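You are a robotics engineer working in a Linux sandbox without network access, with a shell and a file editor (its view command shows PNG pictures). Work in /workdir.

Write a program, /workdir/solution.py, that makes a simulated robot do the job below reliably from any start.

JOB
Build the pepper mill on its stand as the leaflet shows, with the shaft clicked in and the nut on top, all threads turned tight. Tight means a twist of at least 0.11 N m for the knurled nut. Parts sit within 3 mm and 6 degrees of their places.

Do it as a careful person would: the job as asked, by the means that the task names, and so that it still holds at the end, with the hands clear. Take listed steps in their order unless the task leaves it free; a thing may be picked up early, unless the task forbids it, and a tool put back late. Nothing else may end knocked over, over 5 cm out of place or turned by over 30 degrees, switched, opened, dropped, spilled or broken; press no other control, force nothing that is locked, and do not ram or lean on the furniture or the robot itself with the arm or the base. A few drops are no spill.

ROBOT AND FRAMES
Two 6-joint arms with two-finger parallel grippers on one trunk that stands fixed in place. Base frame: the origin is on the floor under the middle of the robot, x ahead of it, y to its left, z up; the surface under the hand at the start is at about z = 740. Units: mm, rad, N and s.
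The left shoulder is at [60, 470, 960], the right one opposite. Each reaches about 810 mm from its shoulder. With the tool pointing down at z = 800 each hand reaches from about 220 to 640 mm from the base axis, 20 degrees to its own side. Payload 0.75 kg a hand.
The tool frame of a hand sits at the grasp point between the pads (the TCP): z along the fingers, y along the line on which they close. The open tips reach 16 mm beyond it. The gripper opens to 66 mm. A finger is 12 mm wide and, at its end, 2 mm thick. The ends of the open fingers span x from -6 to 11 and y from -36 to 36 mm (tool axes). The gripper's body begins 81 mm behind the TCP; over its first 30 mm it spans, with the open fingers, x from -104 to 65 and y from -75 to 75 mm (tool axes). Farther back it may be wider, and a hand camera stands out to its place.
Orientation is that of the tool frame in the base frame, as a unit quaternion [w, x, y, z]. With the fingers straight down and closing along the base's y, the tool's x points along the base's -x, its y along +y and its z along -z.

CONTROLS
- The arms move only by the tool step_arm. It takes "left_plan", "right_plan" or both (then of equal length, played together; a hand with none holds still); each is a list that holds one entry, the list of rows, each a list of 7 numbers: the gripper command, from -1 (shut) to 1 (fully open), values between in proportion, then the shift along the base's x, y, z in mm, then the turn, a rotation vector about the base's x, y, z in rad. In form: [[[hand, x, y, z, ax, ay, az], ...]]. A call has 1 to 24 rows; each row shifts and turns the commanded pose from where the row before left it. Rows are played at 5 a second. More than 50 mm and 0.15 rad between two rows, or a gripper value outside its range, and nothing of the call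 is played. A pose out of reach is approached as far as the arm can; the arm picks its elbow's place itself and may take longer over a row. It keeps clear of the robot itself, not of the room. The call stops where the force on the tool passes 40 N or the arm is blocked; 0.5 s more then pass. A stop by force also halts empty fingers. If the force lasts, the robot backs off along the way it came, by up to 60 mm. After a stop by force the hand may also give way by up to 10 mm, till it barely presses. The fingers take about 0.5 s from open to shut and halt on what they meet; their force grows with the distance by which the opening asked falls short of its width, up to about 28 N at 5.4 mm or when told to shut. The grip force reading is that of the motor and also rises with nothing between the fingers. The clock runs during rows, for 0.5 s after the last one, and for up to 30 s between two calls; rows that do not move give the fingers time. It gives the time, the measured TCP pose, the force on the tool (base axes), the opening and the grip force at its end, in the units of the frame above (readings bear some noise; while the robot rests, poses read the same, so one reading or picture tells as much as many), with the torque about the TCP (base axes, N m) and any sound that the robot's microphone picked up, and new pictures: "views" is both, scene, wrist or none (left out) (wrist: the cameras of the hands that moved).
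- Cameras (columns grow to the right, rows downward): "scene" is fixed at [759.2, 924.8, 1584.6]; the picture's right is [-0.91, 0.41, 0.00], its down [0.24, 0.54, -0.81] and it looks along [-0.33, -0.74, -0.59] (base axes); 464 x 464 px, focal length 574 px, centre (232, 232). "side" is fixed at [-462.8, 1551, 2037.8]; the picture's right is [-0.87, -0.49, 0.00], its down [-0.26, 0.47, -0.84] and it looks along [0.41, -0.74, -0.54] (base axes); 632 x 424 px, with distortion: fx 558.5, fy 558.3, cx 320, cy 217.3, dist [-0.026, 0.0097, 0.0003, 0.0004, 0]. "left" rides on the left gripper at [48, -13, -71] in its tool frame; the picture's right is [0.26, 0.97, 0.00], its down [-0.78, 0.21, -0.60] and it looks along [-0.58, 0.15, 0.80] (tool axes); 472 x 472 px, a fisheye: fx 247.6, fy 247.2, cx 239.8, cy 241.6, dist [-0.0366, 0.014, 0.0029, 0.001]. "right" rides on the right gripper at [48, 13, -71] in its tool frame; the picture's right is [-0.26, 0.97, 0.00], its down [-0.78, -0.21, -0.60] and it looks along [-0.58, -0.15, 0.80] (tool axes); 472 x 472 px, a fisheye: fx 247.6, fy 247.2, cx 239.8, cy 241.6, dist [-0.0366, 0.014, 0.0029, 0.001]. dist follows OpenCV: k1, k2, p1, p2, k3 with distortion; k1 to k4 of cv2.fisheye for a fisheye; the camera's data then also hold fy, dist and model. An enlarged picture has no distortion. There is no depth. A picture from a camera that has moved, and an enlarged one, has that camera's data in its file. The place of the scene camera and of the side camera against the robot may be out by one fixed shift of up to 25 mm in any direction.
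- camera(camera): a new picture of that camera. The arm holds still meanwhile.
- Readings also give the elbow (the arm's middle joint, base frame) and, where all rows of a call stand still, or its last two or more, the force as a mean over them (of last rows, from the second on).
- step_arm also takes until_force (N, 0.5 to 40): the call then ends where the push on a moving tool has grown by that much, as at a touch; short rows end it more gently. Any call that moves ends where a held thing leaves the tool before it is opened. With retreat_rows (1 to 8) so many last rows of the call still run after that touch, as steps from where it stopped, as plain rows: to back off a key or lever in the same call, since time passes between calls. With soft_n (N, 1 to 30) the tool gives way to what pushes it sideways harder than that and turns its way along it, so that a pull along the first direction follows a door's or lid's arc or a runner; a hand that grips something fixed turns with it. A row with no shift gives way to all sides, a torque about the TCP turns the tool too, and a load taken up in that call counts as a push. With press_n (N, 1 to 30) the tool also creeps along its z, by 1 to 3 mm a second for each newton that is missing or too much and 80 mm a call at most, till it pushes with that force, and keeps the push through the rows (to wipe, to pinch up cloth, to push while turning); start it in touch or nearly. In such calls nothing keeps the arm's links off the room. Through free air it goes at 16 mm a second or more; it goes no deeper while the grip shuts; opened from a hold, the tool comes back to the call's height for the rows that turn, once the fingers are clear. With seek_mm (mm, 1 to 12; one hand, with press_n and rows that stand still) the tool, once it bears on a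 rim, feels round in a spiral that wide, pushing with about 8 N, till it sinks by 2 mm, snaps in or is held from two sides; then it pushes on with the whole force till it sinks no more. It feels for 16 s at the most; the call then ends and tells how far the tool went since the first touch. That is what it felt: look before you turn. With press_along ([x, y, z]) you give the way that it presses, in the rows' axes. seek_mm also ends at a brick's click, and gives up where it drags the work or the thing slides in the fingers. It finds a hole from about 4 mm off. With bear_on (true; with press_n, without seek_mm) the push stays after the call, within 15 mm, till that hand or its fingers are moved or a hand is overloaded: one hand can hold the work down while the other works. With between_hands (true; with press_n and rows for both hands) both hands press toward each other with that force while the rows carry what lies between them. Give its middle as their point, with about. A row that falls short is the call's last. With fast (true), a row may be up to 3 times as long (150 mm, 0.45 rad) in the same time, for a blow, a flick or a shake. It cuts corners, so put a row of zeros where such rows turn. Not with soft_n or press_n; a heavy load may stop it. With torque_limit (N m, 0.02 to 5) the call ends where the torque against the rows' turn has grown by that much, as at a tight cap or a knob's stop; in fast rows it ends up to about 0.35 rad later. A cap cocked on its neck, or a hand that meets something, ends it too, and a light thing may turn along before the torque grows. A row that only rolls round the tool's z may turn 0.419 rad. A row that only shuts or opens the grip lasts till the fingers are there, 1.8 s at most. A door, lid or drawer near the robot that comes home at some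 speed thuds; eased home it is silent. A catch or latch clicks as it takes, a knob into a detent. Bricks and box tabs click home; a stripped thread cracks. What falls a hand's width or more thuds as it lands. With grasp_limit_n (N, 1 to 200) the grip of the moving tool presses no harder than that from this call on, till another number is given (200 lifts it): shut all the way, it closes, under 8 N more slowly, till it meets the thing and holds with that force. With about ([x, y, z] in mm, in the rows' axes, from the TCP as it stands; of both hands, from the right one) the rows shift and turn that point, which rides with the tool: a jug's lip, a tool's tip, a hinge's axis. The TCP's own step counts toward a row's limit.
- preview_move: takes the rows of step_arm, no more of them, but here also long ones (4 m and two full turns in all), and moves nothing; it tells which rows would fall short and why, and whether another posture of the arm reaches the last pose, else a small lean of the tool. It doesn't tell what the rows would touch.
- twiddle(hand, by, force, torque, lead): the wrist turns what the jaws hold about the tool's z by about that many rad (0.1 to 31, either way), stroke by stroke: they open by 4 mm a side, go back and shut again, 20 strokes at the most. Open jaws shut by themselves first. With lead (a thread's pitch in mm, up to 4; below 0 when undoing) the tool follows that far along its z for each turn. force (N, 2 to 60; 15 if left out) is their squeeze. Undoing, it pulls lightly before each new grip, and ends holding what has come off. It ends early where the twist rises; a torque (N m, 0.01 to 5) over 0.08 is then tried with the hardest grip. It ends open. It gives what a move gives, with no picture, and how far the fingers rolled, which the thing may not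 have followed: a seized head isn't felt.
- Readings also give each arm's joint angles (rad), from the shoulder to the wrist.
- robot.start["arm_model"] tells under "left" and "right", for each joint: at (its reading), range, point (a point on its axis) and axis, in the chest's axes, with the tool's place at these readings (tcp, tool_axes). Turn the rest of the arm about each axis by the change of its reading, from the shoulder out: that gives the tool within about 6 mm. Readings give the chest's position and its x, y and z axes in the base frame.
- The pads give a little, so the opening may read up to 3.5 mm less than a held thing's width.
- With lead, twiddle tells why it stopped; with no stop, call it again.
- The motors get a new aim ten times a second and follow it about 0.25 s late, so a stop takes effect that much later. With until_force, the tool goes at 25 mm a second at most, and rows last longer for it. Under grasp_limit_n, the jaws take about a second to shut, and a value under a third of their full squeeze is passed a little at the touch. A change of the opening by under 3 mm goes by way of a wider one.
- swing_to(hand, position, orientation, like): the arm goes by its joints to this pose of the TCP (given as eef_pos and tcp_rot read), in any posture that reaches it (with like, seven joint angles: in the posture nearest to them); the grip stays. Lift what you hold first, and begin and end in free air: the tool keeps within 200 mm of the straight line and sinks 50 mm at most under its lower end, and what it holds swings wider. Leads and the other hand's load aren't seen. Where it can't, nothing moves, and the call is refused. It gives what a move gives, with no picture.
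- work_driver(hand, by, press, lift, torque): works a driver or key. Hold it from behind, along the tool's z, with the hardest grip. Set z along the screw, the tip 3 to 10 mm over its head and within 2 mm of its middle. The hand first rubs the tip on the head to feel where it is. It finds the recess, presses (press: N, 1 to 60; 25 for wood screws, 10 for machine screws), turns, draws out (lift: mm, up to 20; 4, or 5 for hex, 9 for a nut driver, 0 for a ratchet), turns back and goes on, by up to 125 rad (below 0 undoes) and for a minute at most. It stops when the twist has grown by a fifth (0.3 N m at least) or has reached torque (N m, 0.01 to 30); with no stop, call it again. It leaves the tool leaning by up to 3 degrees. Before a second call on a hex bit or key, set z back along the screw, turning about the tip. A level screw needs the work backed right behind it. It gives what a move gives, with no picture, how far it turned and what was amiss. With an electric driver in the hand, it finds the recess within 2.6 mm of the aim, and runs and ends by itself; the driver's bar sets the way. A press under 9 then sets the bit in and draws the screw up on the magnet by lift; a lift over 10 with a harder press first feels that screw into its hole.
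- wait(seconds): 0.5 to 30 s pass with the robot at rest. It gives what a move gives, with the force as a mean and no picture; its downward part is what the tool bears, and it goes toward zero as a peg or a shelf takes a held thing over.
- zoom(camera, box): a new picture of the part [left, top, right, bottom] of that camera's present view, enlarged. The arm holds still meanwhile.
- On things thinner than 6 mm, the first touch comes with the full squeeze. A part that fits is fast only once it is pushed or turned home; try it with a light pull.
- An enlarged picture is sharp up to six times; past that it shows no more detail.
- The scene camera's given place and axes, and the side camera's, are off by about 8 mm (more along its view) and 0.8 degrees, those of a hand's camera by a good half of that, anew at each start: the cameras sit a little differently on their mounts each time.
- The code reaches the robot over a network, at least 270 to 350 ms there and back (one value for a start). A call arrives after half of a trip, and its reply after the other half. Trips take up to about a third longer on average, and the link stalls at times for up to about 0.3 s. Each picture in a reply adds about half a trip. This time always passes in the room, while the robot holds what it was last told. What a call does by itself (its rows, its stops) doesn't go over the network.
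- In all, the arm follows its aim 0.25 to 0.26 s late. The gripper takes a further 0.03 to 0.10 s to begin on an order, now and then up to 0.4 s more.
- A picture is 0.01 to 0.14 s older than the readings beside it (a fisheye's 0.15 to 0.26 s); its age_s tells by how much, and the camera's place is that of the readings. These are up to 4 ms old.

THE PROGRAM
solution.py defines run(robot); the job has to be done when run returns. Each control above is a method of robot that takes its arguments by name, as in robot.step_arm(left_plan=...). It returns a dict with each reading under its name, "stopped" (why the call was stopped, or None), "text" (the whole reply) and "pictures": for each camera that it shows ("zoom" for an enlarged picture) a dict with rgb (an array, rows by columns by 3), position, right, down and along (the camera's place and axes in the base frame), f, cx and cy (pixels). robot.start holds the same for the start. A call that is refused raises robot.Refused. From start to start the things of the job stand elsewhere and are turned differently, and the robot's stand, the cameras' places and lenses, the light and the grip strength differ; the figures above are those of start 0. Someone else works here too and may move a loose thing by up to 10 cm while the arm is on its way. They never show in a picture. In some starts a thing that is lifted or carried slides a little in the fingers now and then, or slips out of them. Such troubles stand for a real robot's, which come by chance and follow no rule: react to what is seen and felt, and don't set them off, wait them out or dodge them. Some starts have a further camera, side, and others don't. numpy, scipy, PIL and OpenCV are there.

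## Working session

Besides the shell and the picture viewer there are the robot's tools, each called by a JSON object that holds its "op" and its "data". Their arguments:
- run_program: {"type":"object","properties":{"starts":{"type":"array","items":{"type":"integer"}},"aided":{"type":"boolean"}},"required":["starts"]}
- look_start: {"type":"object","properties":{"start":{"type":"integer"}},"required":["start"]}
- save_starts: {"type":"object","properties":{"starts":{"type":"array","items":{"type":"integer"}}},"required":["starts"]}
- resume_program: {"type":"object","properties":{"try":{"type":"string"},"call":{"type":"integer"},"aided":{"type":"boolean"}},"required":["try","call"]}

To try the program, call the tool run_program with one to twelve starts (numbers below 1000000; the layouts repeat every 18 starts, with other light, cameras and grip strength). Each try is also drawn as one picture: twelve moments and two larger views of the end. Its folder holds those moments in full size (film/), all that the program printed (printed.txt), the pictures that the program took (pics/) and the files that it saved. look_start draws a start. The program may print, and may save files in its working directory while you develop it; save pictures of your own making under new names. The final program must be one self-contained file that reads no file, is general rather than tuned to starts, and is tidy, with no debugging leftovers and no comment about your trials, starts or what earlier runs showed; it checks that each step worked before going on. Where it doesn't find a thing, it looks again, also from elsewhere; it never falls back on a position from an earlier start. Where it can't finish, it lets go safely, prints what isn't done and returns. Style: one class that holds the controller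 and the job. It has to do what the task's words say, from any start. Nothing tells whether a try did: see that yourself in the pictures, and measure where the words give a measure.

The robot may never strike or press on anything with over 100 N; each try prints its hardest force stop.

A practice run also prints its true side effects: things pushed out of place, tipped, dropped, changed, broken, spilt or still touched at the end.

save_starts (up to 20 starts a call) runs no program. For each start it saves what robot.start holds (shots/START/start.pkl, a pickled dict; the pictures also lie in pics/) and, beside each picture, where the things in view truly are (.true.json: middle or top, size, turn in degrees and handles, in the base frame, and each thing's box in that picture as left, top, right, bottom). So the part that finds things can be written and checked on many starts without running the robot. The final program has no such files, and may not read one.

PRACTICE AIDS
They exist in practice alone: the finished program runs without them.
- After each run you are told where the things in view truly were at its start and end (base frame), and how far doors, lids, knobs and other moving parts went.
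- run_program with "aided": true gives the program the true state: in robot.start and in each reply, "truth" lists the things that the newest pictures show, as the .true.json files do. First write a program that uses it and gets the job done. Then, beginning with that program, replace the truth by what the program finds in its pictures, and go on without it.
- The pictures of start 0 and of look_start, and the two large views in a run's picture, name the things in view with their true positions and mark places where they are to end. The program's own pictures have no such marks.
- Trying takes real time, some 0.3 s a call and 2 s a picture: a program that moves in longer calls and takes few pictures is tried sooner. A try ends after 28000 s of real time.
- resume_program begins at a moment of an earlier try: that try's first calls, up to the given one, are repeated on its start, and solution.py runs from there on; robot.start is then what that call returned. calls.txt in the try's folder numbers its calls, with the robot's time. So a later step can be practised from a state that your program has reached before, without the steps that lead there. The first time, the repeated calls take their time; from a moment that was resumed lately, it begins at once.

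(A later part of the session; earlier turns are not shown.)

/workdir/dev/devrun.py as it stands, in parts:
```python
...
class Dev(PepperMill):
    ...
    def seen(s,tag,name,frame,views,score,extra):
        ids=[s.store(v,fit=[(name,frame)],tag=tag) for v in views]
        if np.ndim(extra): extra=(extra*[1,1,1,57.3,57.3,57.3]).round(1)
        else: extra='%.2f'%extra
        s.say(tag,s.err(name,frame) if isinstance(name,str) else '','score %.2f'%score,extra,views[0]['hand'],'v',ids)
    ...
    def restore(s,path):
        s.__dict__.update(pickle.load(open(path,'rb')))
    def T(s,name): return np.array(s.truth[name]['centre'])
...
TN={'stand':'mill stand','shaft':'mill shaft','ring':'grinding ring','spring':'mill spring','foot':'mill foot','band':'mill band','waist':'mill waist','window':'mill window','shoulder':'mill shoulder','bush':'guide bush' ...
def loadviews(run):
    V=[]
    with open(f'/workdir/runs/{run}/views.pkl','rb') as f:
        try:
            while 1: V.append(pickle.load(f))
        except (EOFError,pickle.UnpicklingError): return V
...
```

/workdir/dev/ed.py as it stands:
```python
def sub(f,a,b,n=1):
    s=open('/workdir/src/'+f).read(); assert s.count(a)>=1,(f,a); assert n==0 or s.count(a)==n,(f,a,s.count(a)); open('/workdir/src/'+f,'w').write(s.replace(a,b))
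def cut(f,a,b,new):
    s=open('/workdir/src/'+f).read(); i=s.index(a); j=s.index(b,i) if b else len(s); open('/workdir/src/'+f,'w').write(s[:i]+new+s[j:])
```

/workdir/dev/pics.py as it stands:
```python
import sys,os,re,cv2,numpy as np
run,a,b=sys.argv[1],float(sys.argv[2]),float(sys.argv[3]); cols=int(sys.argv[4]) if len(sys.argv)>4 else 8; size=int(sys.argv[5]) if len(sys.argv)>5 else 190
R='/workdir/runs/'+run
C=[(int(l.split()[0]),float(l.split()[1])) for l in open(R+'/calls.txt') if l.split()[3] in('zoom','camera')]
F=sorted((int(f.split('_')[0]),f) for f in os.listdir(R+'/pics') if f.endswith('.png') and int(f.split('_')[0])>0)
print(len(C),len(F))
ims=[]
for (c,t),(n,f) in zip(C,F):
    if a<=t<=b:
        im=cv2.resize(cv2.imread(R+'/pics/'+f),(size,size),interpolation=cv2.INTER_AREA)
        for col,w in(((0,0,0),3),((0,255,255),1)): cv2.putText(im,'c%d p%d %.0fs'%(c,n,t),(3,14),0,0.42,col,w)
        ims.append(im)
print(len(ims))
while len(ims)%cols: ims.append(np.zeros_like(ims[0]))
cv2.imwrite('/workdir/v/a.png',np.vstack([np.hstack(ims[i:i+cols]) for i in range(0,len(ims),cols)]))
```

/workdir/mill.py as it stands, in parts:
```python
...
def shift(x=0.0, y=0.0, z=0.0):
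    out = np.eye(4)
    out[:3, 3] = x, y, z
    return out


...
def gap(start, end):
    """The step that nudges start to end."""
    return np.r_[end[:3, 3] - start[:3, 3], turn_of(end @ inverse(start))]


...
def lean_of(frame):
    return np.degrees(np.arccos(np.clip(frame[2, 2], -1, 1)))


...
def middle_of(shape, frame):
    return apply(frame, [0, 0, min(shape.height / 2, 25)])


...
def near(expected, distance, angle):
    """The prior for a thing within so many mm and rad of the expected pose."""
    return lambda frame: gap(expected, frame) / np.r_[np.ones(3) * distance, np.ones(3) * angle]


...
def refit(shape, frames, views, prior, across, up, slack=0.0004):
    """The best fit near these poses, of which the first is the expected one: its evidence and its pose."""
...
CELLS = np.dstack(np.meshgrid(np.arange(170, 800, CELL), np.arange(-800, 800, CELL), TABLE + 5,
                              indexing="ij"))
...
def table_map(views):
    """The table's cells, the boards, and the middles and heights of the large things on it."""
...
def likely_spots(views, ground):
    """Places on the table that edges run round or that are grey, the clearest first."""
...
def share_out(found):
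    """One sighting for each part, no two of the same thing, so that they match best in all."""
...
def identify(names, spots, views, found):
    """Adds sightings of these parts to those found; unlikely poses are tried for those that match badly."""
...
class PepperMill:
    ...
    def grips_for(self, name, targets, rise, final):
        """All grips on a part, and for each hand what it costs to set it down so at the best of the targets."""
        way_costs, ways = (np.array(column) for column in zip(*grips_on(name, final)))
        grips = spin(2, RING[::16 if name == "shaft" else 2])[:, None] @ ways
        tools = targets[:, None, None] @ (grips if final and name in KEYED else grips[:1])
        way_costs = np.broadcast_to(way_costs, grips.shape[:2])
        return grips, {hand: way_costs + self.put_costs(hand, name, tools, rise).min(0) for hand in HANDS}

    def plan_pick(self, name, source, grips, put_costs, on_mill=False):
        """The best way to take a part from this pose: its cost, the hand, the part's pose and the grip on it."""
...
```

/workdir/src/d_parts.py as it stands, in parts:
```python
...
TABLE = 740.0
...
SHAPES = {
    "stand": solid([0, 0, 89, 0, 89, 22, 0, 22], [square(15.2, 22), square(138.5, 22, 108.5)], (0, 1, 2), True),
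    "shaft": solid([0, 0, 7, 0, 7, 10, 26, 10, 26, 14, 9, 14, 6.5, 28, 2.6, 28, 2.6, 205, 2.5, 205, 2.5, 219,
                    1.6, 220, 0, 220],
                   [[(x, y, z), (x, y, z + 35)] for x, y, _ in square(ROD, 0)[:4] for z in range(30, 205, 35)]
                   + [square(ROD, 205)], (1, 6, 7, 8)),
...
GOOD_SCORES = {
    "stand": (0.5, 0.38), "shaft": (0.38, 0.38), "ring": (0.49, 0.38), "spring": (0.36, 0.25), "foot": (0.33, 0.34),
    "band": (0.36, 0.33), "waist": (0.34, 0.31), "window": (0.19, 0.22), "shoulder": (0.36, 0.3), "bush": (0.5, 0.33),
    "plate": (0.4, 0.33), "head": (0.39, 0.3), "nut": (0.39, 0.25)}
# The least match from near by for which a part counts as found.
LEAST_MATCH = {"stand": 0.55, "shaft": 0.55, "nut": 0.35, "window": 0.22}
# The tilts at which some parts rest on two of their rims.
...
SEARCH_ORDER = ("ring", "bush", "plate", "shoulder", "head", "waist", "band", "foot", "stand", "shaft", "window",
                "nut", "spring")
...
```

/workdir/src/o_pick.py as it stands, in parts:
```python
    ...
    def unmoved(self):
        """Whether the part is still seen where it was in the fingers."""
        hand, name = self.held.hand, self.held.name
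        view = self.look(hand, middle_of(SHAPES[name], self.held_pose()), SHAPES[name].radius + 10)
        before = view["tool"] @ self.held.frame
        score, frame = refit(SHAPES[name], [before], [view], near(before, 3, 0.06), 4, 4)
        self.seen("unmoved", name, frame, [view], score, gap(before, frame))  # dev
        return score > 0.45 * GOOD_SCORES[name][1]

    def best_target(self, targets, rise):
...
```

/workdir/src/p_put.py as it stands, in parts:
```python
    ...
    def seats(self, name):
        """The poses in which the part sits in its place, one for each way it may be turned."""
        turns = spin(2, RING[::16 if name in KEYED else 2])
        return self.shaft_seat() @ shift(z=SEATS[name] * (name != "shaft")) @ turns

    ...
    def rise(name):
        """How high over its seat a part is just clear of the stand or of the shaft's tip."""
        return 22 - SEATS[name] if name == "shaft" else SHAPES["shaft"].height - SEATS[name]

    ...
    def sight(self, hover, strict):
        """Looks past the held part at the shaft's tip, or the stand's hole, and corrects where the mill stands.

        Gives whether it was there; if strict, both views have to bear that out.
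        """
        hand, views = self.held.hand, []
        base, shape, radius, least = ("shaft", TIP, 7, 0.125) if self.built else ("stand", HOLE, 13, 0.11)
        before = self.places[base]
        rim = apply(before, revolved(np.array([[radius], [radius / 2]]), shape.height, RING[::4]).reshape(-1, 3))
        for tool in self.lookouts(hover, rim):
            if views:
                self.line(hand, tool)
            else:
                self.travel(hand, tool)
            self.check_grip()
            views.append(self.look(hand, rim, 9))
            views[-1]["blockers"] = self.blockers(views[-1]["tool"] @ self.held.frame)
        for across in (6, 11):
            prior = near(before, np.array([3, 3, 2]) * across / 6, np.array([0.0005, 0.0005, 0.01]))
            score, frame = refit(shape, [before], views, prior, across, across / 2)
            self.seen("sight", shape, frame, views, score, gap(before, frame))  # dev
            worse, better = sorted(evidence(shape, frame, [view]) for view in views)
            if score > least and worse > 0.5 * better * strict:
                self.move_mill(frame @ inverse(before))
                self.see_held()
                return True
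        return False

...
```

```bash
cd /workdir && cat > dev/e99.py <<'EOF'
from ed import *
sub('d_parts.py','"window": 0.22}','"window": 0.22, "head": 0.24}')
sub('p_put.py','worse > 0.5 * better','worse > 0.45 * better')
sub('o_pick.py','''        score, frame = refit(SHAPES[name], [before], [view], near(before, 3, 0.06), 4, 4)
        self.seen("unmoved", name, frame, [view], score, gap(before, frame))  # dev
        return score > 0.45 * GOOD_SCORES[name][1]
''','''        return refit(SHAPES[name], [before], [view], near(before, 3, 0.06), 4, 4)[0] > 0.45 * GOOD_SCORES[name][1]
''')
EOF
python3 dev/e99.py && dev/mk && python3 dev/build.py && cat > dev/t_id.py <<'EOF'
from devrun import *
class O(Dev):
    def __init__(s,ck): s.restore(ck); s.reading={}
for run in sys.argv[1:]:
    d=O('/workdir/runs/%s/ready.ck'%run)
    V=[v for v in loadviews(run) if 'tag' not in v][:34]
    for v in V: v['wood']=d.wood[v['hand']]
    g=table_map(V); spots=list(likely_spots(V[22:],g))+g.middles
    S=identify(SEARCH_ORDER,spots,V,[]); T=V[-1]['truth']
    print(run,[(n,round(float(s.score),2),round(lean_of(s.frame)),round(float(np.linalg.norm((middle_of(SHAPES[n],s.frame)-T[TN[n]]['centre'])[:2])))) for n,s in share_out(S).items() if n in('head','waist','foot','shoulder')],len(share_out(S)),[(round(float(s.score),2),round(lean_of(s.frame))) for s in S if s.name=='head'])
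EOF
(python3 dev/t_id.py 037_start73 035_start39 035_start52 > /tmp/a1 & python3 dev/t_id.py 037_start61 035_start54 035_start67 > /tmp/a2; wait); cat /tmp/a1 /tmp/a2
python3 - <<'EOF'
import sys; sys.path.insert(0,'/workdir/dev')
from devrun import *
class O(Dev):
    def __init__(s,ck): s.restore(ck); s.reading={}
d=O('/workdir/runs/037_start61/put_waist.ck'); d.tried=[]
name='window'; shape=SHAPES[name]; frame=shift(627,554,744); d.places[name]=frame; d.table_level=744
away = np.linalg.norm((CELLS - middle_of(shape, frame))[..., :2], axis=-1) - shape.radius - 30
d.ground.levels = np.minimum(d.ground.levels, TABLE + 2.5 * np.maximum(away, 0))
d.reading={}
on=d.grips_for(name,d.seats(name),d.rise(name)+10,True); p=d.plan_pick(name,frame,*on); print(p.cost,p.hand,180-lean_of(p.grip))
EOF
```

```text
2358 lines; long: []
unused globals []
classes 1 unused methods []
unknown self attrs set() unread []
037_start73 [('foot', 0.94, 11, 3), ('waist', 1.05, 0, 2), ('shoulder', 0.95, 15, 3), ('head', 1.01, 16, 2)] 13 [(0.31, 177), (0.23, 177), (1.01, 16)]
035_start39 [('foot', 0.91, 2, 3), ('waist', 1.09, 0, 1), ('shoulder', 1.05, 1, 2), ('head', 0.94, 2, 2)] 13 [(0.43, 14), (0.94, 2)]
035_start52 [('foot', 0.96, 1, 6), ('waist', 1.03, 1, 4), ('shoulder', 0.92, 1, 5), ('head', 0.9, 0, 4)] 13 [(0.55, 30), (0.9, 0), (0.22, 20)]
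037_start61 [('foot', 0.83, 10, 9), ('waist', 1.0, 19, 4), ('shoulder', 1.03, 1, 5), ('head', 1.08, 1, 3)] 13 [(0.45, 17), (0.29, 175), (1.08, 1)]
035_start54 [('foot', 1.02, 15, 5), ('waist', 1.0, 0, 6), ('shoulder', 0.98, 1, 7), ('head', 0.99, 1, 6)] 13 [(0.99, 1), (0.58, 19)]
035_start67 [('foot', 0.69, 13, 4), ('waist', 0.89, 2, 3), ('shoulder', 0.99, 1, 5), ('head', 0.84, 8, 3)] 13 [(0.68, 25), (0.84, 8)]
3.7452768197663726 left 24.0
```

```bash
cd /workdir && python3 dev/build.py && cp final.py solution.py && cp -r src src_bak8 && python3 -c "import solution; print(solution.run)"
```

```text
2358 lines; long: []
unused globals []
classes 1 unused methods []
unknown self attrs set() unread []
<function run at 0x7f7b3d46d120>
```

{"op": "run_program", "data": {"starts": [79,91,72,92,57,58,59,80,65,70]}}

```text
start 79: the program ran to its end; ended at 1586 s after 929 calls; force stops 0; side effects: none; picture: runs/038_start79/film.png
truly, at the start (base frame, mm): mill stand middle [448.0, 75.0, 751.0], turned 26.0 degrees; grinding ring middle [360.0, -72.0, 747.0], turned 160.0 degrees; mill spring middle [647.0, -283.0, 751.0], turned -111.0 degrees; mill foot middle [441.0, 593.0, 760.0], turned -37.0 degrees; mill band middle [458.0, 378.0, 759.0], turned 91.0 degrees; mill waist middle [557.0, 240.0, 771.0], turned -80.0 degrees; mill window middle [633.0, 549.0, 754.0], turned 42.0 degrees; mill shoulder middle [535.0, 324.0, 765.0], turned 1.0 degrees; guide bush middle [637.0, -69.0, 748.0], turned -14.0 degrees; drive plate middle [589.0, -265.0, 756.0], turned -63.0 degrees; mill head middle [636.0, 115.0, 763.0], turned 85.0 degrees; mill shaft middle [271.0, -139.0, 735.0], turned -83.0 degrees; knurled nut middle [628.0, -363.0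, 749.0], turned -22.0 degrees; checked napkin middle [461.0, -582.0, 755.0], its own corners [[486.0, -549.0, 741.0], [522.0, -675.0, 741.0], [487.0, -539.0, 749.0], [402.0, -487.0, 741.0]], 31% lying open; mill body board middle [505.0, 410.0, 745.0], turned -90.0 degrees; striped tea towel middle [743.0, -565.0, 758.0], its own corners [[730.0, -466.0, 741.0], [644.0, -608.0, 741.0], [815.0, -665.0, 741.0], [827.0, -505.0, 772.0]], 23% lying open
truly, at the end (base frame, mm): mill stand middle [448.0, 75.0, 751.0], turned 26.0 degrees; grinding ring middle [448.0, 76.0, 773.0], turned 146.0 degrees; mill spring middle [448.0, 76.0, 791.0], turned -105.0 degrees; mill foot middle [449.0, 75.0, 787.0], turned -60.0 degrees; mill band middle [449.0, 75.0, 812.0], turned 69.0 degrees; mill waist middle [448.0, 76.0, 841.0], turned -107.0 degrees; mill window middle [448.0, 75.0, 875.0], turned -15.0 degrees; mill shoulder middle [448.0, 76.0, 900.0], turned 18.0 degrees; guide bush middle [448.0, 76.0, 915.0], turned 18.0 degrees; drive plate middle [448.0, 76.0, 929.0], turned -68.0 degrees; mill head middle [448.0, 75.0, 938.0], turned 42.0 degrees; mill shaft middle [448.0, 75.0, 862.0], turned 112.0 degrees; knurled nut middle [448.0, 75.0, 969.0], turned 53.0 degrees; checked napkin middle [461.0, -582.0, 755.0], its own corners [[486.0, -549.0, 741.0], [522.0, -675.0, 741.0], [487.0, -539.0, 749.0], [402.0, -487.0, 741.0]], 31% lying open; mill body board middle [505.0, 410.0, 745.0], turned -90.0 degrees
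The shaft is on after 412 s.
The ring is on after 481 s.
The spring is on after 554 s.
The foot is on after 621 s.
The band is on after 708 s.
The waist is on after 772 s.
The window is on after 839 s.
The shoulder is on after 900 s.
The bush is on after 1013 s.
The plate is on after 1090 s.
The head is on after 1158 s.
The nut is on after 1226 s.
The mill is built, its nut is tight and its shaft is clicked in.

start 91: the program ran to its end; ended at 1461 s after 868 calls; force stops 0; side effects: none; picture: runs/038_start91/film.png
truly, at the start (base frame, mm): mill stand middle [379.0, -143.0, 751.0], turned 7.0 degrees; grinding ring middle [319.0, -363.0, 755.0], turned 129.0 degrees; mill spring middle [262.0, -175.0, 751.0], turned 166.0 degrees; mill foot middle [367.0, 237.0, 770.0], turned 122.0 degrees; mill band middle [343.0, -21.0, 749.0], turned 9.0 degrees; mill waist middle [516.0, -133.0, 765.0], turned -143.0 degrees; mill window middle [450.0, 366.0, 762.0], turned -157.0 degrees; mill shoulder middle [531.0, 106.0, 761.0], turned 94.0 degrees; guide bush middle [429.0, -393.0, 758.0], turned 52.0 degrees; drive plate middle [453.0, -285.0, 756.0], turned 147.0 degrees; mill head middle [558.0, 246.0, 768.0], turned 68.0 degrees; mill shaft middle [310.0, -464.0, 850.0], turned -5.0 degrees; knurled nut middle [266.0, -358.0, 749.0], turned 170.0 degrees; mill body board middle [441.0, 203.0, 745.0], turned -100.0 degrees; mill works board middle [416.0, -424.0, 751.0], turned -89.0 degrees; pepper mill leaflet middle [741.0, -168.0, 873.0], turned -71.0 degrees
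truly, at the end (base frame, mm): mill stand middle [379.0, -143.0, 751.0], turned 7.0 degrees; grinding ring middle [380.0, -143.0, 773.0], turned 84.0 degrees; mill spring middle [380.0, -144.0, 791.0], turned 163.0 degrees; mill foot middle [381.0, -143.0, 787.0], turned 25.0 degrees; mill band middle [381.0, -143.0, 812.0], turned 78.0 degrees; mill waist middle [381.0, -143.0, 841.0], turned -117.0 degrees; mill window middle [381.0, -144.0, 875.0], turned 70.0 degrees; mill shoulder middle [380.0, -143.0, 900.0], turned 49.0 degrees; guide bush middle [380.0, -143.0, 915.0], turned -173.0 degrees; drive plate middle [380.0, -143.0, 929.0], turned 4.0 degrees; mill head middle [379.0, -143.0, 938.0], turned -4.0 degrees; mill shaft middle [379.0, -143.0, 862.0], turned -86.0 degrees; knurled nut middle [379.0, -143.0, 969.0], turned -18.0 degrees; mill works board middle [416.0, -424.0, 751.0], turned -89.0 degrees
The shaft is on after 204 s.
The ring is on after 264 s.
The spring is on after 327 s.
The foot is on after 397 s.
The band is on after 474 s.
The waist is on after 550 s.
The window is on after 625 s.
The shoulder is on after 689 s.
The bush is on after 760 s.
The plate is on after 843 s.
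The head is on after 918 s.
The nut is on after 978 s.
Setback in tightening: the shaft is not clicked in.
The nut is on after 1346 s.
The mill is built, its nut is tight and its shaft is clicked in.

start 72: the program ran to its end; ended at 1499 s after 934 calls; force stops 0; side effects: none; picture: runs/038_start72/film.png
truly, at the start (base frame, mm): mill stand middle [557.0, -150.0, 751.0], turned -121.0 degrees; grinding ring middle [462.0, -639.0, 747.0], turned -92.0 degrees; mill spring middle [388.0, -18.0, 751.0], turned 174.0 degrees; mill foot middle [568.0, 282.0, 766.0], turned -135.0 degrees; mill band middle [322.0, 145.0, 749.0], turned 23.0 degrees; mill waist middle [460.0, 26.0, 775.0], turned -86.0 degrees; mill window middle [354.0, 288.0, 762.0], turned -141.0 degrees; mill shoulder middle [589.0, 14.0, 755.0], turned 65.0 degrees; guide bush middle [325.0, -235.0, 748.0], turned 147.0 degrees; drive plate middle [493.0, -422.0, 756.0], turned -123.0 degrees; mill head middle [308.0, -79.0, 763.0], turned -95.0 degrees; mill shaft middle [554.0, -305.0, 850.0], turned 153.0 degrees; knurled nut middle [390.0, -253.0, 749.0], turned 12.0 degrees; mill body board middle [455.0, 160.0, 745.0], turned -90.0 degrees; mill works board middle [448.0, -470.0, 751.0], turned -83.0 degrees; pepper mill leaflet middle [795.0, -130.0, 873.0], turned -93.0 degrees
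truly, at the end (base frame, mm): mill stand middle [557.0, -150.0, 751.0], turned -121.0 degrees; grinding ring middle [558.0, -151.0, 773.0], turned -123.0 degrees; mill spring middle [557.0, -151.0, 791.0], turned 149.0 degrees; mill foot middle [559.0, -151.0, 787.0], turned 177.0 degrees; mill band middle [558.0, -152.0, 812.0], turned 53.0 degrees; mill waist middle [558.0, -152.0, 841.0], turned -19.0 degrees; mill window middle [559.0, -151.0, 875.0], turned -117.0 degrees; mill shoulder middle [558.0, -150.0, 900.0], turned -22.0 degrees; guide bush middle [558.0, -151.0, 915.0], turned 33.0 degrees; drive plate middle [557.0, -150.0, 929.0], turned 146.0 degrees; mill head middle [558.0, -151.0, 938.0], turned -172.0 degrees; mill shaft middle [557.0, -150.0, 862.0], turned 56.0 degrees; knurled nut middle [557.0, -150.0, 969.0], turned -145.0 degrees; mill works board middle [448.0, -470.0, 751.0], turned -83.0 degrees
The shaft is on after 206 s.
The ring is on after 273 s.
The spring is on after 345 s.
The foot is on after 464 s.
The band is on after 540 s.
The waist is on after 608 s.
The window is on after 724 s.
The shoulder is on after 851 s.
The bush is on after 921 s.
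The plate is on after 991 s.
The head is on after 1064 s.
The nut is on after 1126 s.
The mill is built, its nut is tight and its shaft is clicked in.

start 92: the program ran to its end; ended at 1537 s after 890 calls; force stops 0; side effects: none; picture: runs/038_start92/film.png
truly, at the start (base frame, mm): mill stand middle [520.0, -49.0, 751.0], turned 11.0 degrees; grinding ring middle [357.0, -31.0, 747.0], turned -59.0 degrees; mill spring middle [529.0, -185.0, 751.0], turned -77.0 degrees; mill foot middle [564.0, 73.0, 760.0], turned 63.0 degrees; mill band middle [375.0, 149.0, 756.0], turned 112.0 degrees; mill waist middle [323.0, 248.0, 765.0], turned 57.0 degrees; mill window middle [491.0, 388.0, 764.0], turned -138.0 degrees; mill shoulder middle [318.0, 388.0, 755.0], turned -139.0 degrees; guide bush middle [398.0, -159.0, 748.0], turned 144.0 degrees; drive plate middle [618.0, -338.0, 746.0], turned -143.0 degrees; mill head middle [467.0, 170.0, 773.0], turned 2.0 degrees; mill shaft middle [422.0, -556.0, 850.0], turned -143.0 degrees; knurled nut middle [523.0, -227.0, 759.0], turned 78.0 degrees; mill works board middle [455.0, -360.0, 751.0], turned -90.0 degrees; mill body board middle [482.0, 263.0, 745.0], turned -91.0 degrees
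truly, at the end (base frame, mm): mill stand middle [520.0, -49.0, 751.0], turned 11.0 degrees; grinding ring middle [521.0, -50.0, 773.0], turned -28.0 degrees; mill spring middle [521.0, -49.0, 791.0], turned -43.0 degrees; mill foot middle [521.0, -50.0, 787.0], turned 68.0 degrees; mill band middle [521.0, -50.0, 812.0], turned -137.0 degrees; mill waist middle [520.0, -49.0, 841.0], turned -103.0 degrees; mill window middle [520.0, -50.0, 875.0], turned -76.0 degrees; mill shoulder middle [520.0, -49.0, 900.0], turned -20.0 degrees; guide bush middle [520.0, -49.0, 915.0], turned -103.0 degrees; drive plate middle [521.0, -49.0, 929.0], turned -82.0 degrees; mill head middle [520.0, -49.0, 938.0], turned -73.0 degrees; mill shaft middle [520.0, -49.0, 862.0], turned 8.0 degrees; knurled nut middle [520.0, -49.0, 969.0], turned 128.0 degrees; mill works board middle [455.0, -360.0, 751.0], turned -90.0 degrees; checked napkin middle [411.0, -732.0, 755.0], its own corners [[436.0, -699.0, 741.0], [472.0, -825.0, 741.0], [437.0, -689.0, 749.0], [352.0, -637.0, 741.0]], 31% lying open
The shaft is on after 237 s.
The ring is on after 300 s.
The spring is on after 386 s.
The foot is on after 468 s.
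The band is on after 536 s.
The waist is on after 611 s.
The window is on after 697 s.
The shoulder is on after 766 s.
The bush is on after 857 s.
The plate is on after 942 s.
The head is on after 1029 s.
The nut is on after 1099 s.
The mill is built, its nut is tight and its shaft is clicked in.

start 57: the program ran to its end; ended at 1719 s after 1085 calls; force stops 0; side effects: none; picture: runs/038_start57/film.png
truly, at the start (base frame, mm): mill stand middle [510.0, 46.0, 751.0], turned 180.0 degrees; grinding ring middle [372.0, 19.0, 747.0], turned -124.0 degrees; mill spring middle [460.0, -447.0, 751.0], turned -30.0 degrees; mill foot middle [591.0, 309.0, 760.0], turned -29.0 degrees; mill band middle [497.0, 549.0, 749.0], turned -126.0 degrees; mill waist middle [313.0, 132.0, 765.0], turned 97.0 degrees; mill window middle [308.0, 440.0, 754.0], turned -76.0 degrees; mill shoulder middle [491.0, 173.0, 755.0], turned 87.0 degrees; guide bush middle [384.0, -407.0, 758.0], turned 180.0 degrees; drive plate middle [296.0, -243.0, 746.0], turned 43.0 degrees; mill head middle [410.0, 252.0, 773.0], turned -57.0 degrees; mill shaft middle [329.0, -125.0, 850.0], turned 161.0 degrees; knurled nut middle [534.0, -83.0, 749.0], turned -13.0 degrees; mill works board middle [448.0, -262.0, 751.0], turned -89.0 degrees; mill body board middle [455.0, 360.0, 745.0], turned -90.0 degrees
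truly, at the end (base frame, mm): mill stand middle [570.0, 22.0, 751.0], turned -179.0 degrees; grinding ring middle [570.0, 23.0, 773.0], turned 163.0 degrees; mill spring middle [570.0, 23.0, 791.0], turned -88.0 degrees; mill foot middle [569.0, 23.0, 787.0], turned 44.0 degrees; mill band middle [570.0, 23.0, 812.0], turned -115.0 degrees; mill waist middle [570.0, 23.0, 841.0], turned -46.0 degrees; mill window middle [570.0, 22.0, 875.0], turned 27.0 degrees; mill shoulder middle [570.0, 22.0, 900.0], turned 169.0 degrees; guide bush middle [570.0, 22.0, 915.0], turned 103.0 degrees; drive plate middle [570.0, 22.0, 929.0], turned 178.0 degrees; mill head middle [570.0, 22.0, 938.0], turned -145.0 degrees; mill shaft middle [570.0, 22.0, 862.0], turned -92.0 degrees; knurled nut middle [570.0, 22.0, 969.0], turned 9.0 degrees; checked napkin middle [411.0, -632.0, 755.0], its own corners [[436.0, -599.0, 741.0], [472.0, -725.0, 741.0], [437.0, -589.0, 749.0], [352.0, -537.0, 741.0]], 31% lying open; mill body board middle [455.0, 360.0, 745.0], turned -90.0 degrees; mill works board middle [448.0, -262.0, 751.0], turned -89.0 degrees
The shaft is on after 269 s.
The ring is on after 338 s.
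The spring is on after 415 s.
The foot is on after 510 s.
The band is on after 582 s.
The waist is on after 653 s.
The window is on after 726 s.
The shoulder is on after 806 s.
The bush is on after 893 s.
The plate is on after 969 s.
The head is on after 1048 s.
The nut is on after 1137 s.
The mill is built, its nut is tight and its shaft is clicked in.

start 58: the program ran to its end; ended at 1438 s after 881 calls; force stops 0; side effects: none; picture: runs/038_start58/film.png
truly, at the start (base frame, mm): mill stand middle [505.0, 27.0, 751.0], turned -71.0 degrees; grinding ring middle [587.0, -222.0, 747.0], turned -109.0 degrees; mill spring middle [562.0, -403.0, 751.0], turned 122.0 degrees; mill foot middle [530.0, 523.0, 767.0], turned -79.0 degrees; mill band middle [310.0, 152.0, 749.0], turned -69.0 degrees; mill waist middle [308.0, 448.0, 765.0], turned -89.0 degrees; mill window middle [595.0, 434.0, 754.0], turned 41.0 degrees; mill shoulder middle [384.0, 457.0, 765.0], turned -23.0 degrees; guide bush middle [367.0, -303.0, 758.0], turned -99.0 degrees; drive plate middle [508.0, -103.0, 746.0], turned -125.0 degrees; mill head middle [556.0, 307.0, 770.0], turned -76.0 degrees; mill shaft middle [586.0, -110.0, 850.0], turned 75.0 degrees; knurled nut middle [469.0, -429.0, 749.0], turned -143.0 degrees; mill works board middle [412.0, -265.0, 751.0], turned -87.0 degrees; mill body board middle [455.0, 360.0, 745.0], turned -90.0 degrees
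truly, at the end (base frame, mm): mill stand middle [507.0, 90.0, 751.0], turned -74.0 degrees; grinding ring middle [507.0, 90.0, 773.0], turned 64.0 degrees; mill spring middle [507.0, 91.0, 791.0], turned 93.0 degrees; mill foot middle [508.0, 90.0, 787.0], turned -158.0 degrees; mill band middle [508.0, 90.0, 812.0], turned 126.0 degrees; mill waist middle [509.0, 89.0, 841.0], turned 98.0 degrees; mill window middle [508.0, 89.0, 875.0], turned 26.0 degrees; mill shoulder middle [508.0, 90.0, 900.0], turned 25.0 degrees; guide bush middle [507.0, 90.0, 915.0], turned 10.0 degrees; drive plate middle [507.0, 90.0, 929.0], turned -77.0 degrees; mill head middle [508.0, 90.0, 938.0], turned -171.0 degrees; mill shaft middle [507.0, 90.0, 862.0], turned 103.0 degrees; knurled nut middle [507.0, 90.0, 969.0], turned 119.0 degrees; checked napkin middle [411.0, -632.0, 755.0], its own corners [[436.0, -598.0, 741.0], [472.0, -725.0, 741.0], [437.0, -589.0, 749.0], [352.0, -537.0, 741.0]], 31% lying open; mill body board middle [455.0, 360.0, 745.0], turned -90.0 degrees; mill works board middle [412.0, -265.0, 751.0], turned -87.0 degrees
The shaft is on after 248 s.
The ring is on after 372 s.
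The spring is on after 446 s.
The foot is on after 508 s.
The band is on after 575 s.
The waist is on after 638 s.
The window is on after 701 s.
The shoulder is on after 757 s.
The bush is on after 838 s.
The plate is on after 911 s.
The head is on after 1002 s.
The nut is on after 1073 s.
The mill is built, its nut is tight and its shaft is clicked in.

start 59: the program ran to its end; ended at 2052 s after 1200 calls; force stops 0; side effects: none; picture: runs/038_start59/film.png
truly, at the start (base frame, mm): mill stand middle [552.0, 4.0, 751.0], turned -12.0 degrees; grinding ring middle [503.0, -308.0, 757.0], turned -70.0 degrees; mill spring middle [414.0, -404.0, 761.0], turned 177.0 degrees; mill foot middle [592.0, 325.0, 760.0], turned 67.0 degrees; mill band middle [529.0, 506.0, 759.0], turned 17.0 degrees; mill waist middle [332.0, 85.0, 765.0], turned -47.0 degrees; mill window middle [464.0, 342.0, 764.0], turned 126.0 degrees; mill shoulder middle [323.0, 342.0, 755.0], turned 61.0 degrees; guide bush middle [315.0, -131.0, 748.0], turned 53.0 degrees; drive plate middle [287.0, -208.0, 746.0], turned -5.0 degrees; mill head middle [320.0, 247.0, 763.0], turned 48.0 degrees; mill shaft middle [483.0, -544.0, 755.0], turned -179.0 degrees; knurled nut middle [428.0, -162.0, 759.0], turned 16.0 degrees; mill body board middle [469.0, 360.0, 745.0], turned -88.0 degrees; mill works board middle [455.0, -260.0, 751.0], turned -90.0 degrees
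truly, at the end (base frame, mm): mill stand middle [552.0, 5.0, 751.0], turned -12.0 degrees; grinding ring middle [553.0, 4.0, 773.0], turned -99.0 degrees; mill spring middle [553.0, 5.0, 791.0], turned -52.0 degrees; mill foot middle [553.0, 3.0, 787.0], turned -35.0 degrees; mill band middle [554.0, 4.0, 812.0], turned 59.0 degrees; mill waist middle [553.0, 5.0, 841.0], turned 30.0 degrees; mill window middle [553.0, 5.0, 875.0], turned -36.0 degrees; mill shoulder middle [553.0, 5.0, 900.0], turned -54.0 degrees; guide bush middle [553.0, 4.0, 915.0], turned 160.0 degrees; drive plate middle [553.0, 4.0, 929.0], turned 165.0 degrees; mill head middle [552.0, 4.0, 938.0], turned -71.0 degrees; mill shaft middle [552.0, 5.0, 862.0], turned -15.0 degrees; knurled nut middle [552.0, 5.0, 969.0], turned 120.0 degrees; checked napkin middle [415.0, -633.0, 754.0], its own corners [[450.0, -603.0, 741.0], [471.0, -727.0, 741.0], [440.0, -587.0, 748.0], [351.0, -538.0, 741.0]], 31% lying open; mill body board middle [469.0, 360.0, 745.0], turned -88.0 degrees; mill works board middle [455.0, -260.0, 751.0], turned -90.0 degrees
The shaft is on after 605 s.
The ring is on after 668 s.
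The spring is on after 742 s.
The foot is on after 816 s.
The band is on after 900 s.
The waist is on after 969 s.
The window is on after 1042 s.
The shoulder is on after 1120 s.
The bush is on after 1199 s.
The plate is on after 1271 s.
The head is on after 1341 s.
Setback with the nut: the nut has slipped out of the fingers.
The nut is on after 1549 s.
The mill is built, its nut is tight and its shaft is clicked in.

start 80: the program ran to its end; ended at 1419 s after 845 calls; force stops 0; side effects: none; picture: runs/038_start80/film.png
truly, at the start (base frame, mm): mill stand middle [359.0, -121.0, 751.0], turned -158.0 degrees; grinding ring middle [559.0, -496.0, 747.0], turned -131.0 degrees; mill spring middle [265.0, -334.0, 751.0], turned -111.0 degrees; mill foot middle [523.0, 293.0, 767.0], turned 135.0 degrees; mill band middle [535.0, -12.0, 749.0], turned -142.0 degrees; mill waist middle [273.0, 89.0, 765.0], turned 103.0 degrees; mill window middle [342.0, 281.0, 764.0], turned -177.0 degrees; mill shoulder middle [427.0, 297.0, 765.0], turned -157.0 degrees; guide bush middle [460.0, -263.0, 754.0], turned 49.0 degrees; drive plate middle [424.0, -374.0, 756.0], turned 31.0 degrees; mill head middle [505.0, 173.0, 773.0], turned 82.0 degrees; mill shaft middle [387.0, -558.0, 860.0], turned -6.0 degrees; knurled nut middle [539.0, -329.0, 749.0], turned -152.0 degrees; mill works board middle [434.0, -431.0, 751.0], turned -77.0 degrees; mill body board middle [427.0, 202.0, 745.0], turned -85.0 degrees; pepper mill leaflet middle [714.0, -51.0, 873.0], turned -89.0 degrees
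truly, at the end (base frame, mm): mill stand middle [359.0, -121.0, 751.0], turned -158.0 degrees; grinding ring middle [360.0, -122.0, 773.0], turned -32.0 degrees; mill spring middle [360.0, -121.0, 791.0], turned 164.0 degrees; mill foot middle [360.0, -122.0, 787.0], turned -2.0 degrees; mill band middle [360.0, -122.0, 812.0], turned 101.0 degrees; mill waist middle [361.0, -122.0, 841.0], turned -146.0 degrees; mill window middle [361.0, -121.0, 875.0], turned 79.0 degrees; mill shoulder middle [360.0, -121.0, 900.0], turned 82.0 degrees; guide bush middle [359.0, -121.0, 915.0], turned -44.0 degrees; drive plate middle [359.0, -121.0, 929.0], turned -161.0 degrees; mill head middle [359.0, -121.0, 938.0], turned 10.0 degrees; mill shaft middle [359.0, -121.0, 862.0], turned 19.0 degrees; knurled nut middle [359.0, -121.0, 969.0], turned 135.0 degrees; mill works board middle [434.0, -431.0, 751.0], turned -77.0 degrees
The shaft is on after 226 s.
The ring is on after 284 s.
The spring is on after 349 s.
The foot is on after 427 s.
The band is on after 520 s.
The waist is on after 598 s.
The window is on after 670 s.
The shoulder is on after 733 s.
The bush is on after 820 s.
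The plate is on after 882 s.
The head is on after 950 s.
The nut is on after 1068 s.
The mill is built, its nut is tight and its shaft is clicked in.

start 65: the program ran to its end; ended at 1584 s after 911 calls; force stops 0; side effects: none; picture: runs/038_start65/film.png
truly, at the start (base frame, mm): mill stand middle [439.0, 19.0, 751.0], turned 119.0 degrees; grinding ring middle [562.0, -156.0, 747.0], turned -62.0 degrees; mill spring middle [570.0, -394.0, 746.0], turned 98.0 degrees; mill foot middle [396.0, 491.0, 760.0], turned -63.0 degrees; mill band middle [602.0, 300.0, 755.0], turned 17.0 degrees; mill waist middle [594.0, -58.0, 765.0], turned -131.0 degrees; mill window middle [597.0, 408.0, 760.0], turned 95.0 degrees; mill shoulder middle [319.0, 215.0, 755.0], turned -112.0 degrees; guide bush middle [454.0, -489.0, 748.0], turned 155.0 degrees; drive plate middle [487.0, -256.0, 756.0], turned -88.0 degrees; mill head middle [319.0, 374.0, 763.0], turned 2.0 degrees; mill shaft middle [479.0, -140.0, 850.0], turned -162.0 degrees; knurled nut middle [405.0, -287.0, 759.0], turned 124.0 degrees; mill body board middle [489.0, 308.0, 745.0], turned -88.0 degrees; mill works board middle [464.0, -316.0, 751.0], turned -87.0 degrees
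truly, at the end (base frame, mm): mill stand middle [439.0, 19.0, 751.0], turned 119.0 degrees; grinding ring middle [440.0, 19.0, 773.0], turned -31.0 degrees; mill foot middle [439.0, 19.0, 787.0], turned -51.0 degrees; mill band middle [439.0, 20.0, 812.0], turned -112.0 degrees; mill waist middle [440.0, 19.0, 841.0], turned -63.0 degrees; mill window middle [440.0, 19.0, 875.0], turned 5.0 degrees; mill shoulder middle [440.0, 19.0, 900.0], turned -10.0 degrees; guide bush middle [439.0, 19.0, 915.0], turned 135.0 degrees; drive plate middle [439.0, 19.0, 929.0], turned -154.0 degrees; mill head middle [439.0, 19.0, 938.0], turned 91.0 degrees; mill shaft middle [439.0, 19.0, 862.0], turned 116.0 degrees; knurled nut middle [439.0, 19.0, 969.0], turned -48.0 degrees; checked napkin middle [411.0, -682.0, 755.0], its own corners [[436.0, -649.0, 741.0], [472.0, -775.0, 741.0], [437.0, -639.0, 749.0], [352.0, -587.0, 741.0]], 31% lying open; mill works board middle [462.0, -316.0, 751.0], turned -87.0 degrees; mill body board middle [489.0, 308.0, 745.0], turned -88.0 degrees
The shaft is on after 241 s.
The ring is on after 308 s.
The spring is on after 486 s.
The foot is on after 562 s.
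The band is on after 632 s.
The waist is on after 726 s.
The window is on after 808 s.
The shoulder is on after 875 s.
The bush is on after 971 s.
The plate is on after 1064 s.
The head is on after 1138 s.
The nut is on after 1204 s.
The mill is built, its nut is tight and its shaft is clicked in.

start 70: the program ran to its end; ended at 1445 s after 856 calls; force stops 0; side effects: none; picture: runs/038_start70/film.png
truly, at the start (base frame, mm): mill stand middle [368.0, 14.0, 751.0], turned 3.0 degrees; grinding ring middle [327.0, -141.0, 747.0], turned 155.0 degrees; mill spring middle [401.0, -143.0, 751.0], turned -105.0 degrees; mill foot middle [580.0, 216.0, 760.0], turned 16.0 degrees; mill band middle [597.0, 61.0, 749.0], turned -144.0 degrees; mill waist middle [593.0, -75.0, 765.0], turned 115.0 degrees; mill window middle [488.0, 400.0, 764.0], turned 28.0 degrees; mill shoulder middle [444.0, 251.0, 765.0], turned 67.0 degrees; guide bush middle [572.0, -522.0, 748.0], turned 6.0 degrees; drive plate middle [513.0, -296.0, 753.0], turned -134.0 degrees; mill head middle [324.0, 233.0, 763.0], turned -109.0 degrees; mill shaft middle [316.0, -482.0, 860.0], turned -160.0 degrees; knurled nut middle [439.0, -242.0, 759.0], turned 24.0 degrees; mill works board middle [396.0, -374.0, 751.0], turned -103.0 degrees; pepper mill leaflet middle [765.0, -47.0, 873.0], turned -86.0 degrees; mill body board middle [455.0, 260.0, 745.0], turned -90.0 degrees
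truly, at the end (base frame, mm): mill stand middle [369.0, 15.0, 751.0], turned 3.0 degrees; mill foot middle [370.0, 16.0, 787.0], turned -137.0 degrees; mill band middle [370.0, 16.0, 812.0], turned 151.0 degrees; mill waist middle [369.0, 16.0, 841.0], turned 160.0 degrees; mill window middle [369.0, 16.0, 875.0], turned 140.0 degrees; mill shoulder middle [370.0, 16.0, 900.0], turned 17.0 degrees; guide bush middle [369.0, 16.0, 915.0], turned 38.0 degrees; drive plate middle [369.0, 16.0, 929.0], turned 0.0 degrees; mill head middle [369.0, 15.0, 938.0], turned 64.0 degrees; mill shaft middle [369.0, 15.0, 862.0], turned 90.0 degrees; knurled nut middle [369.0, 15.0, 969.0], turned -72.0 degrees; mill works board middle [396.0, -374.0, 751.0], turned -103.0 degrees; mill body board middle [455.0, 260.0, 745.0], turned -90.0 degrees; checked napkin middle [411.0, -732.0, 755.0], its own corners [[437.0, -698.0, 741.0], [472.0, -825.0, 741.0], [437.0, -689.0, 749.0], [352.0, -637.0, 741.0]], 31% lying open
The shaft is on after 259 s.
The ring is on after 320 s.
The spring is on after 383 s.
The foot is on after 464 s.
The band is on after 528 s.
The waist is on after 601 s.
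The window is on after 676 s.
Setback with the shoulder: the shoulder is no longer there.
The shoulder is on after 767 s.
The bush is on after 853 s.
The plate is on after 938 s.
The head is on after 1012 s.
The nut is on after 1087 s.
The mill is built, its nut is tight and its shaft is clicked in.
```

```bash
cd /workdir; ls runs/038_start57/film runs/038_start58/film; python3 - <<'EOF'
import cv2,glob,numpy as np
rows=[]
for s in (57,58):
    F=sorted(glob.glob('/workdir/runs/038_start%d/film/*.png'%s))[:6]; r=[]
    for f in F:
        im=cv2.resize(cv2.imread(f),(280,280),interpolation=cv2.INTER_AREA); cv2.putText(im,'%d %s'%(s,f.split('_')[-1][:-4]),(3,14),0,.5,(0,0,255),2); r.append(im)
    rows.append(np.hstack(r))
cv2.imwrite('/workdir/v/b.png',np.vstack(rows))
EOF
python3 dev/pics.py 038_start57 105 275 8 200
```

```text
runs/038_start57/film:
00_0s.png
01_48s.png
02_92s.png
03_183s.png
04_286s.png
05_396s.png
06_614s.png
07_798s.png
08_988s.png
09_1217s.png
10_1422s.png
11_1719s.png

runs/038_start58/film:
00_0s.png
01_35s.png
02_87s.png
03_154s.png
04_244s.png
05_337s.png
06_516s.png
07_706s.png
08_872s.png
09_1022s.png
10_1261s.png
11_1438s.png
158 158
20
```

View /workdir/v/b.png

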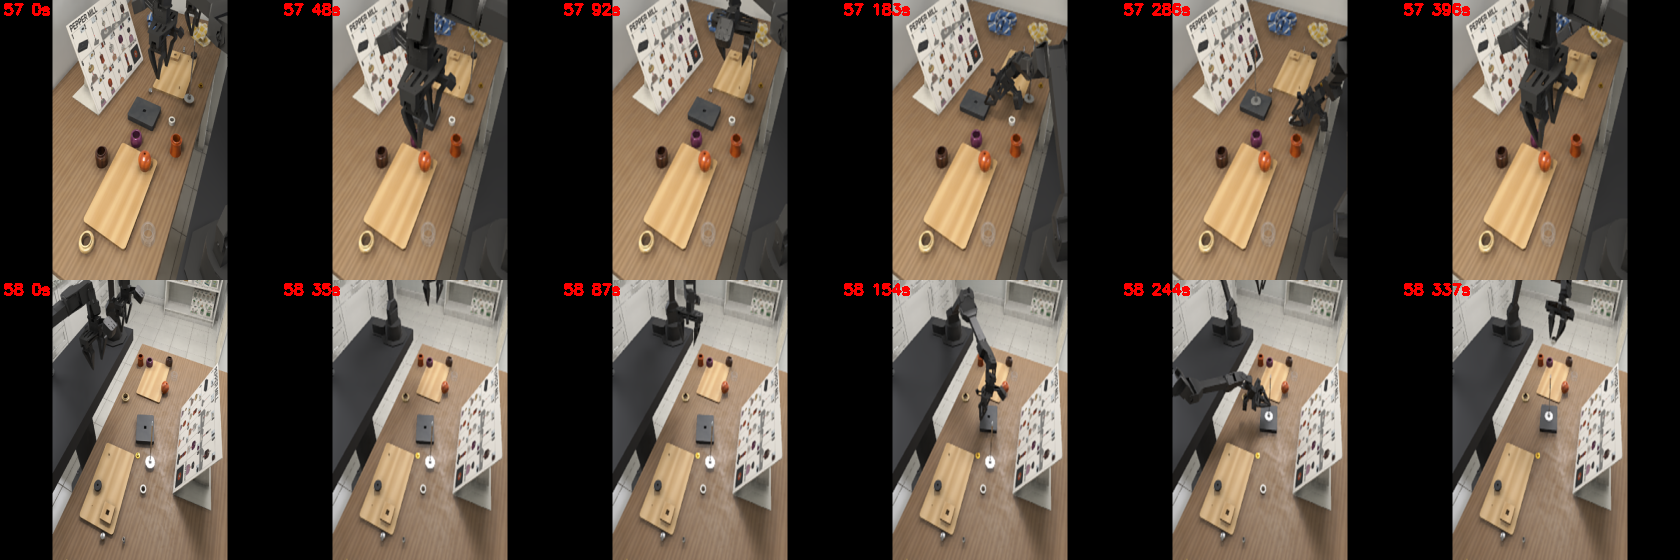

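View /workdir/v/a.png

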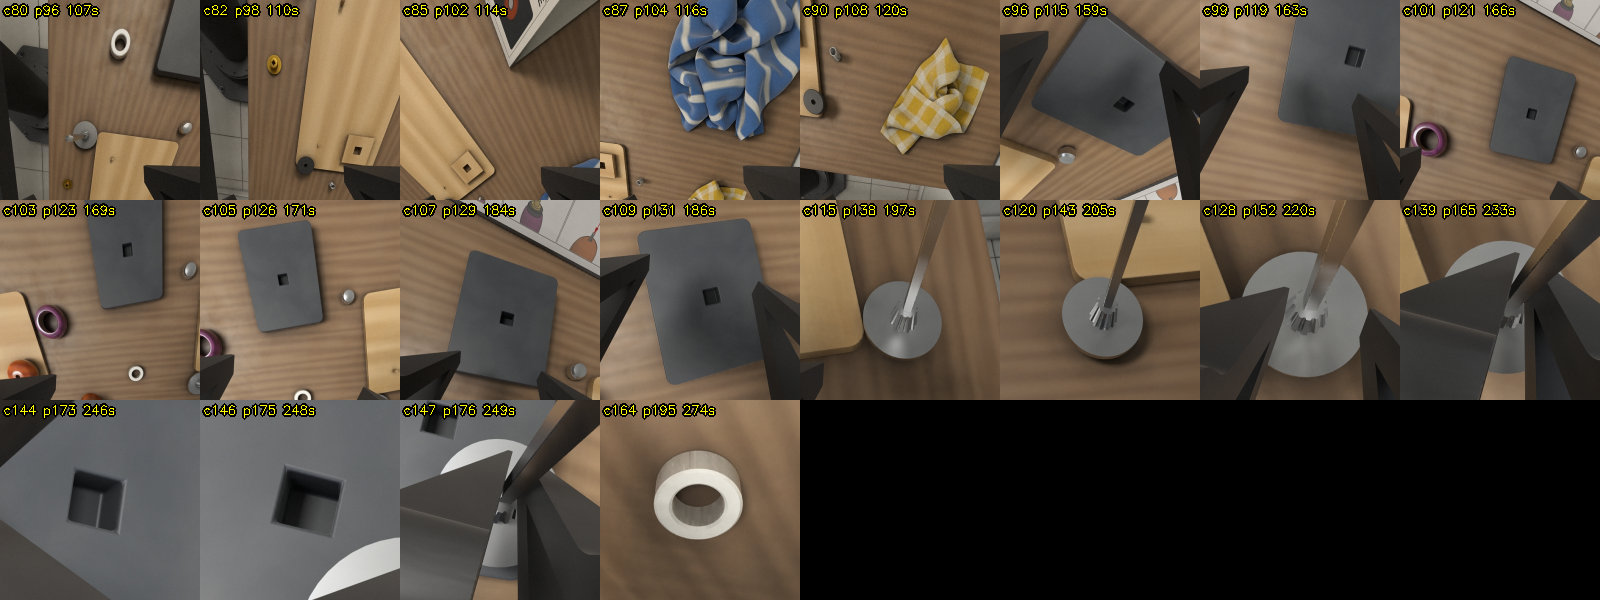

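```bash
cd /workdir && cmp solution.py final.py && wc solution.py && ls runs | tail -15 && cat dev/pics.py
```

```text
  2357  15077 121241 solution.py
036_start71
036_start73
036_start85
037_start61
037_start73
038_start57
038_start58
038_start59
038_start65
038_start70
038_start72
038_start79
038_start80
038_start91
038_start92
import sys,os,re,cv2,numpy as np
run,a,b=sys.argv[1],float(sys.argv[2]),float(sys.argv[3]); cols=int(sys.argv[4]) if len(sys.argv)>4 else 8; size=int(sys.argv[5]) if len(sys.argv)>5 else 190
R='/workdir/runs/'+run
C=[(int(l.split()[0]),float(l.split()[1])) for l in open(R+'/calls.txt') if l.split()[3] in('zoom','camera')]
F=sorted((int(f.split('_')[0]),f) for f in os.listdir(R+'/pics') if f.endswith('.png') and int(f.split('_')[0])>0)
print(len(C),len(F))
ims=[]
for (c,t),(n,f) in zip(C,F):
    if a<=t<=b:
        im=cv2.resize(cv2.imread(R+'/pics/'+f),(size,size),interpolation=cv2.INTER_AREA)
        for col,w in(((0,0,0),3),((0,255,255),1)): cv2.putText(im,'c%d p%d %.0fs'%(c,n,t),(3,14),0,0.42,col,w)
        ims.append(im)
print(len(ims))
while len(ims)%cols: ims.append(np.zeros_like(ims[0]))
cv2.imwrite('/workdir/v/a.png',np.vstack([np.hstack(ims[i:i+cols]) for i in range(0,len(ims),cols)]))
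```

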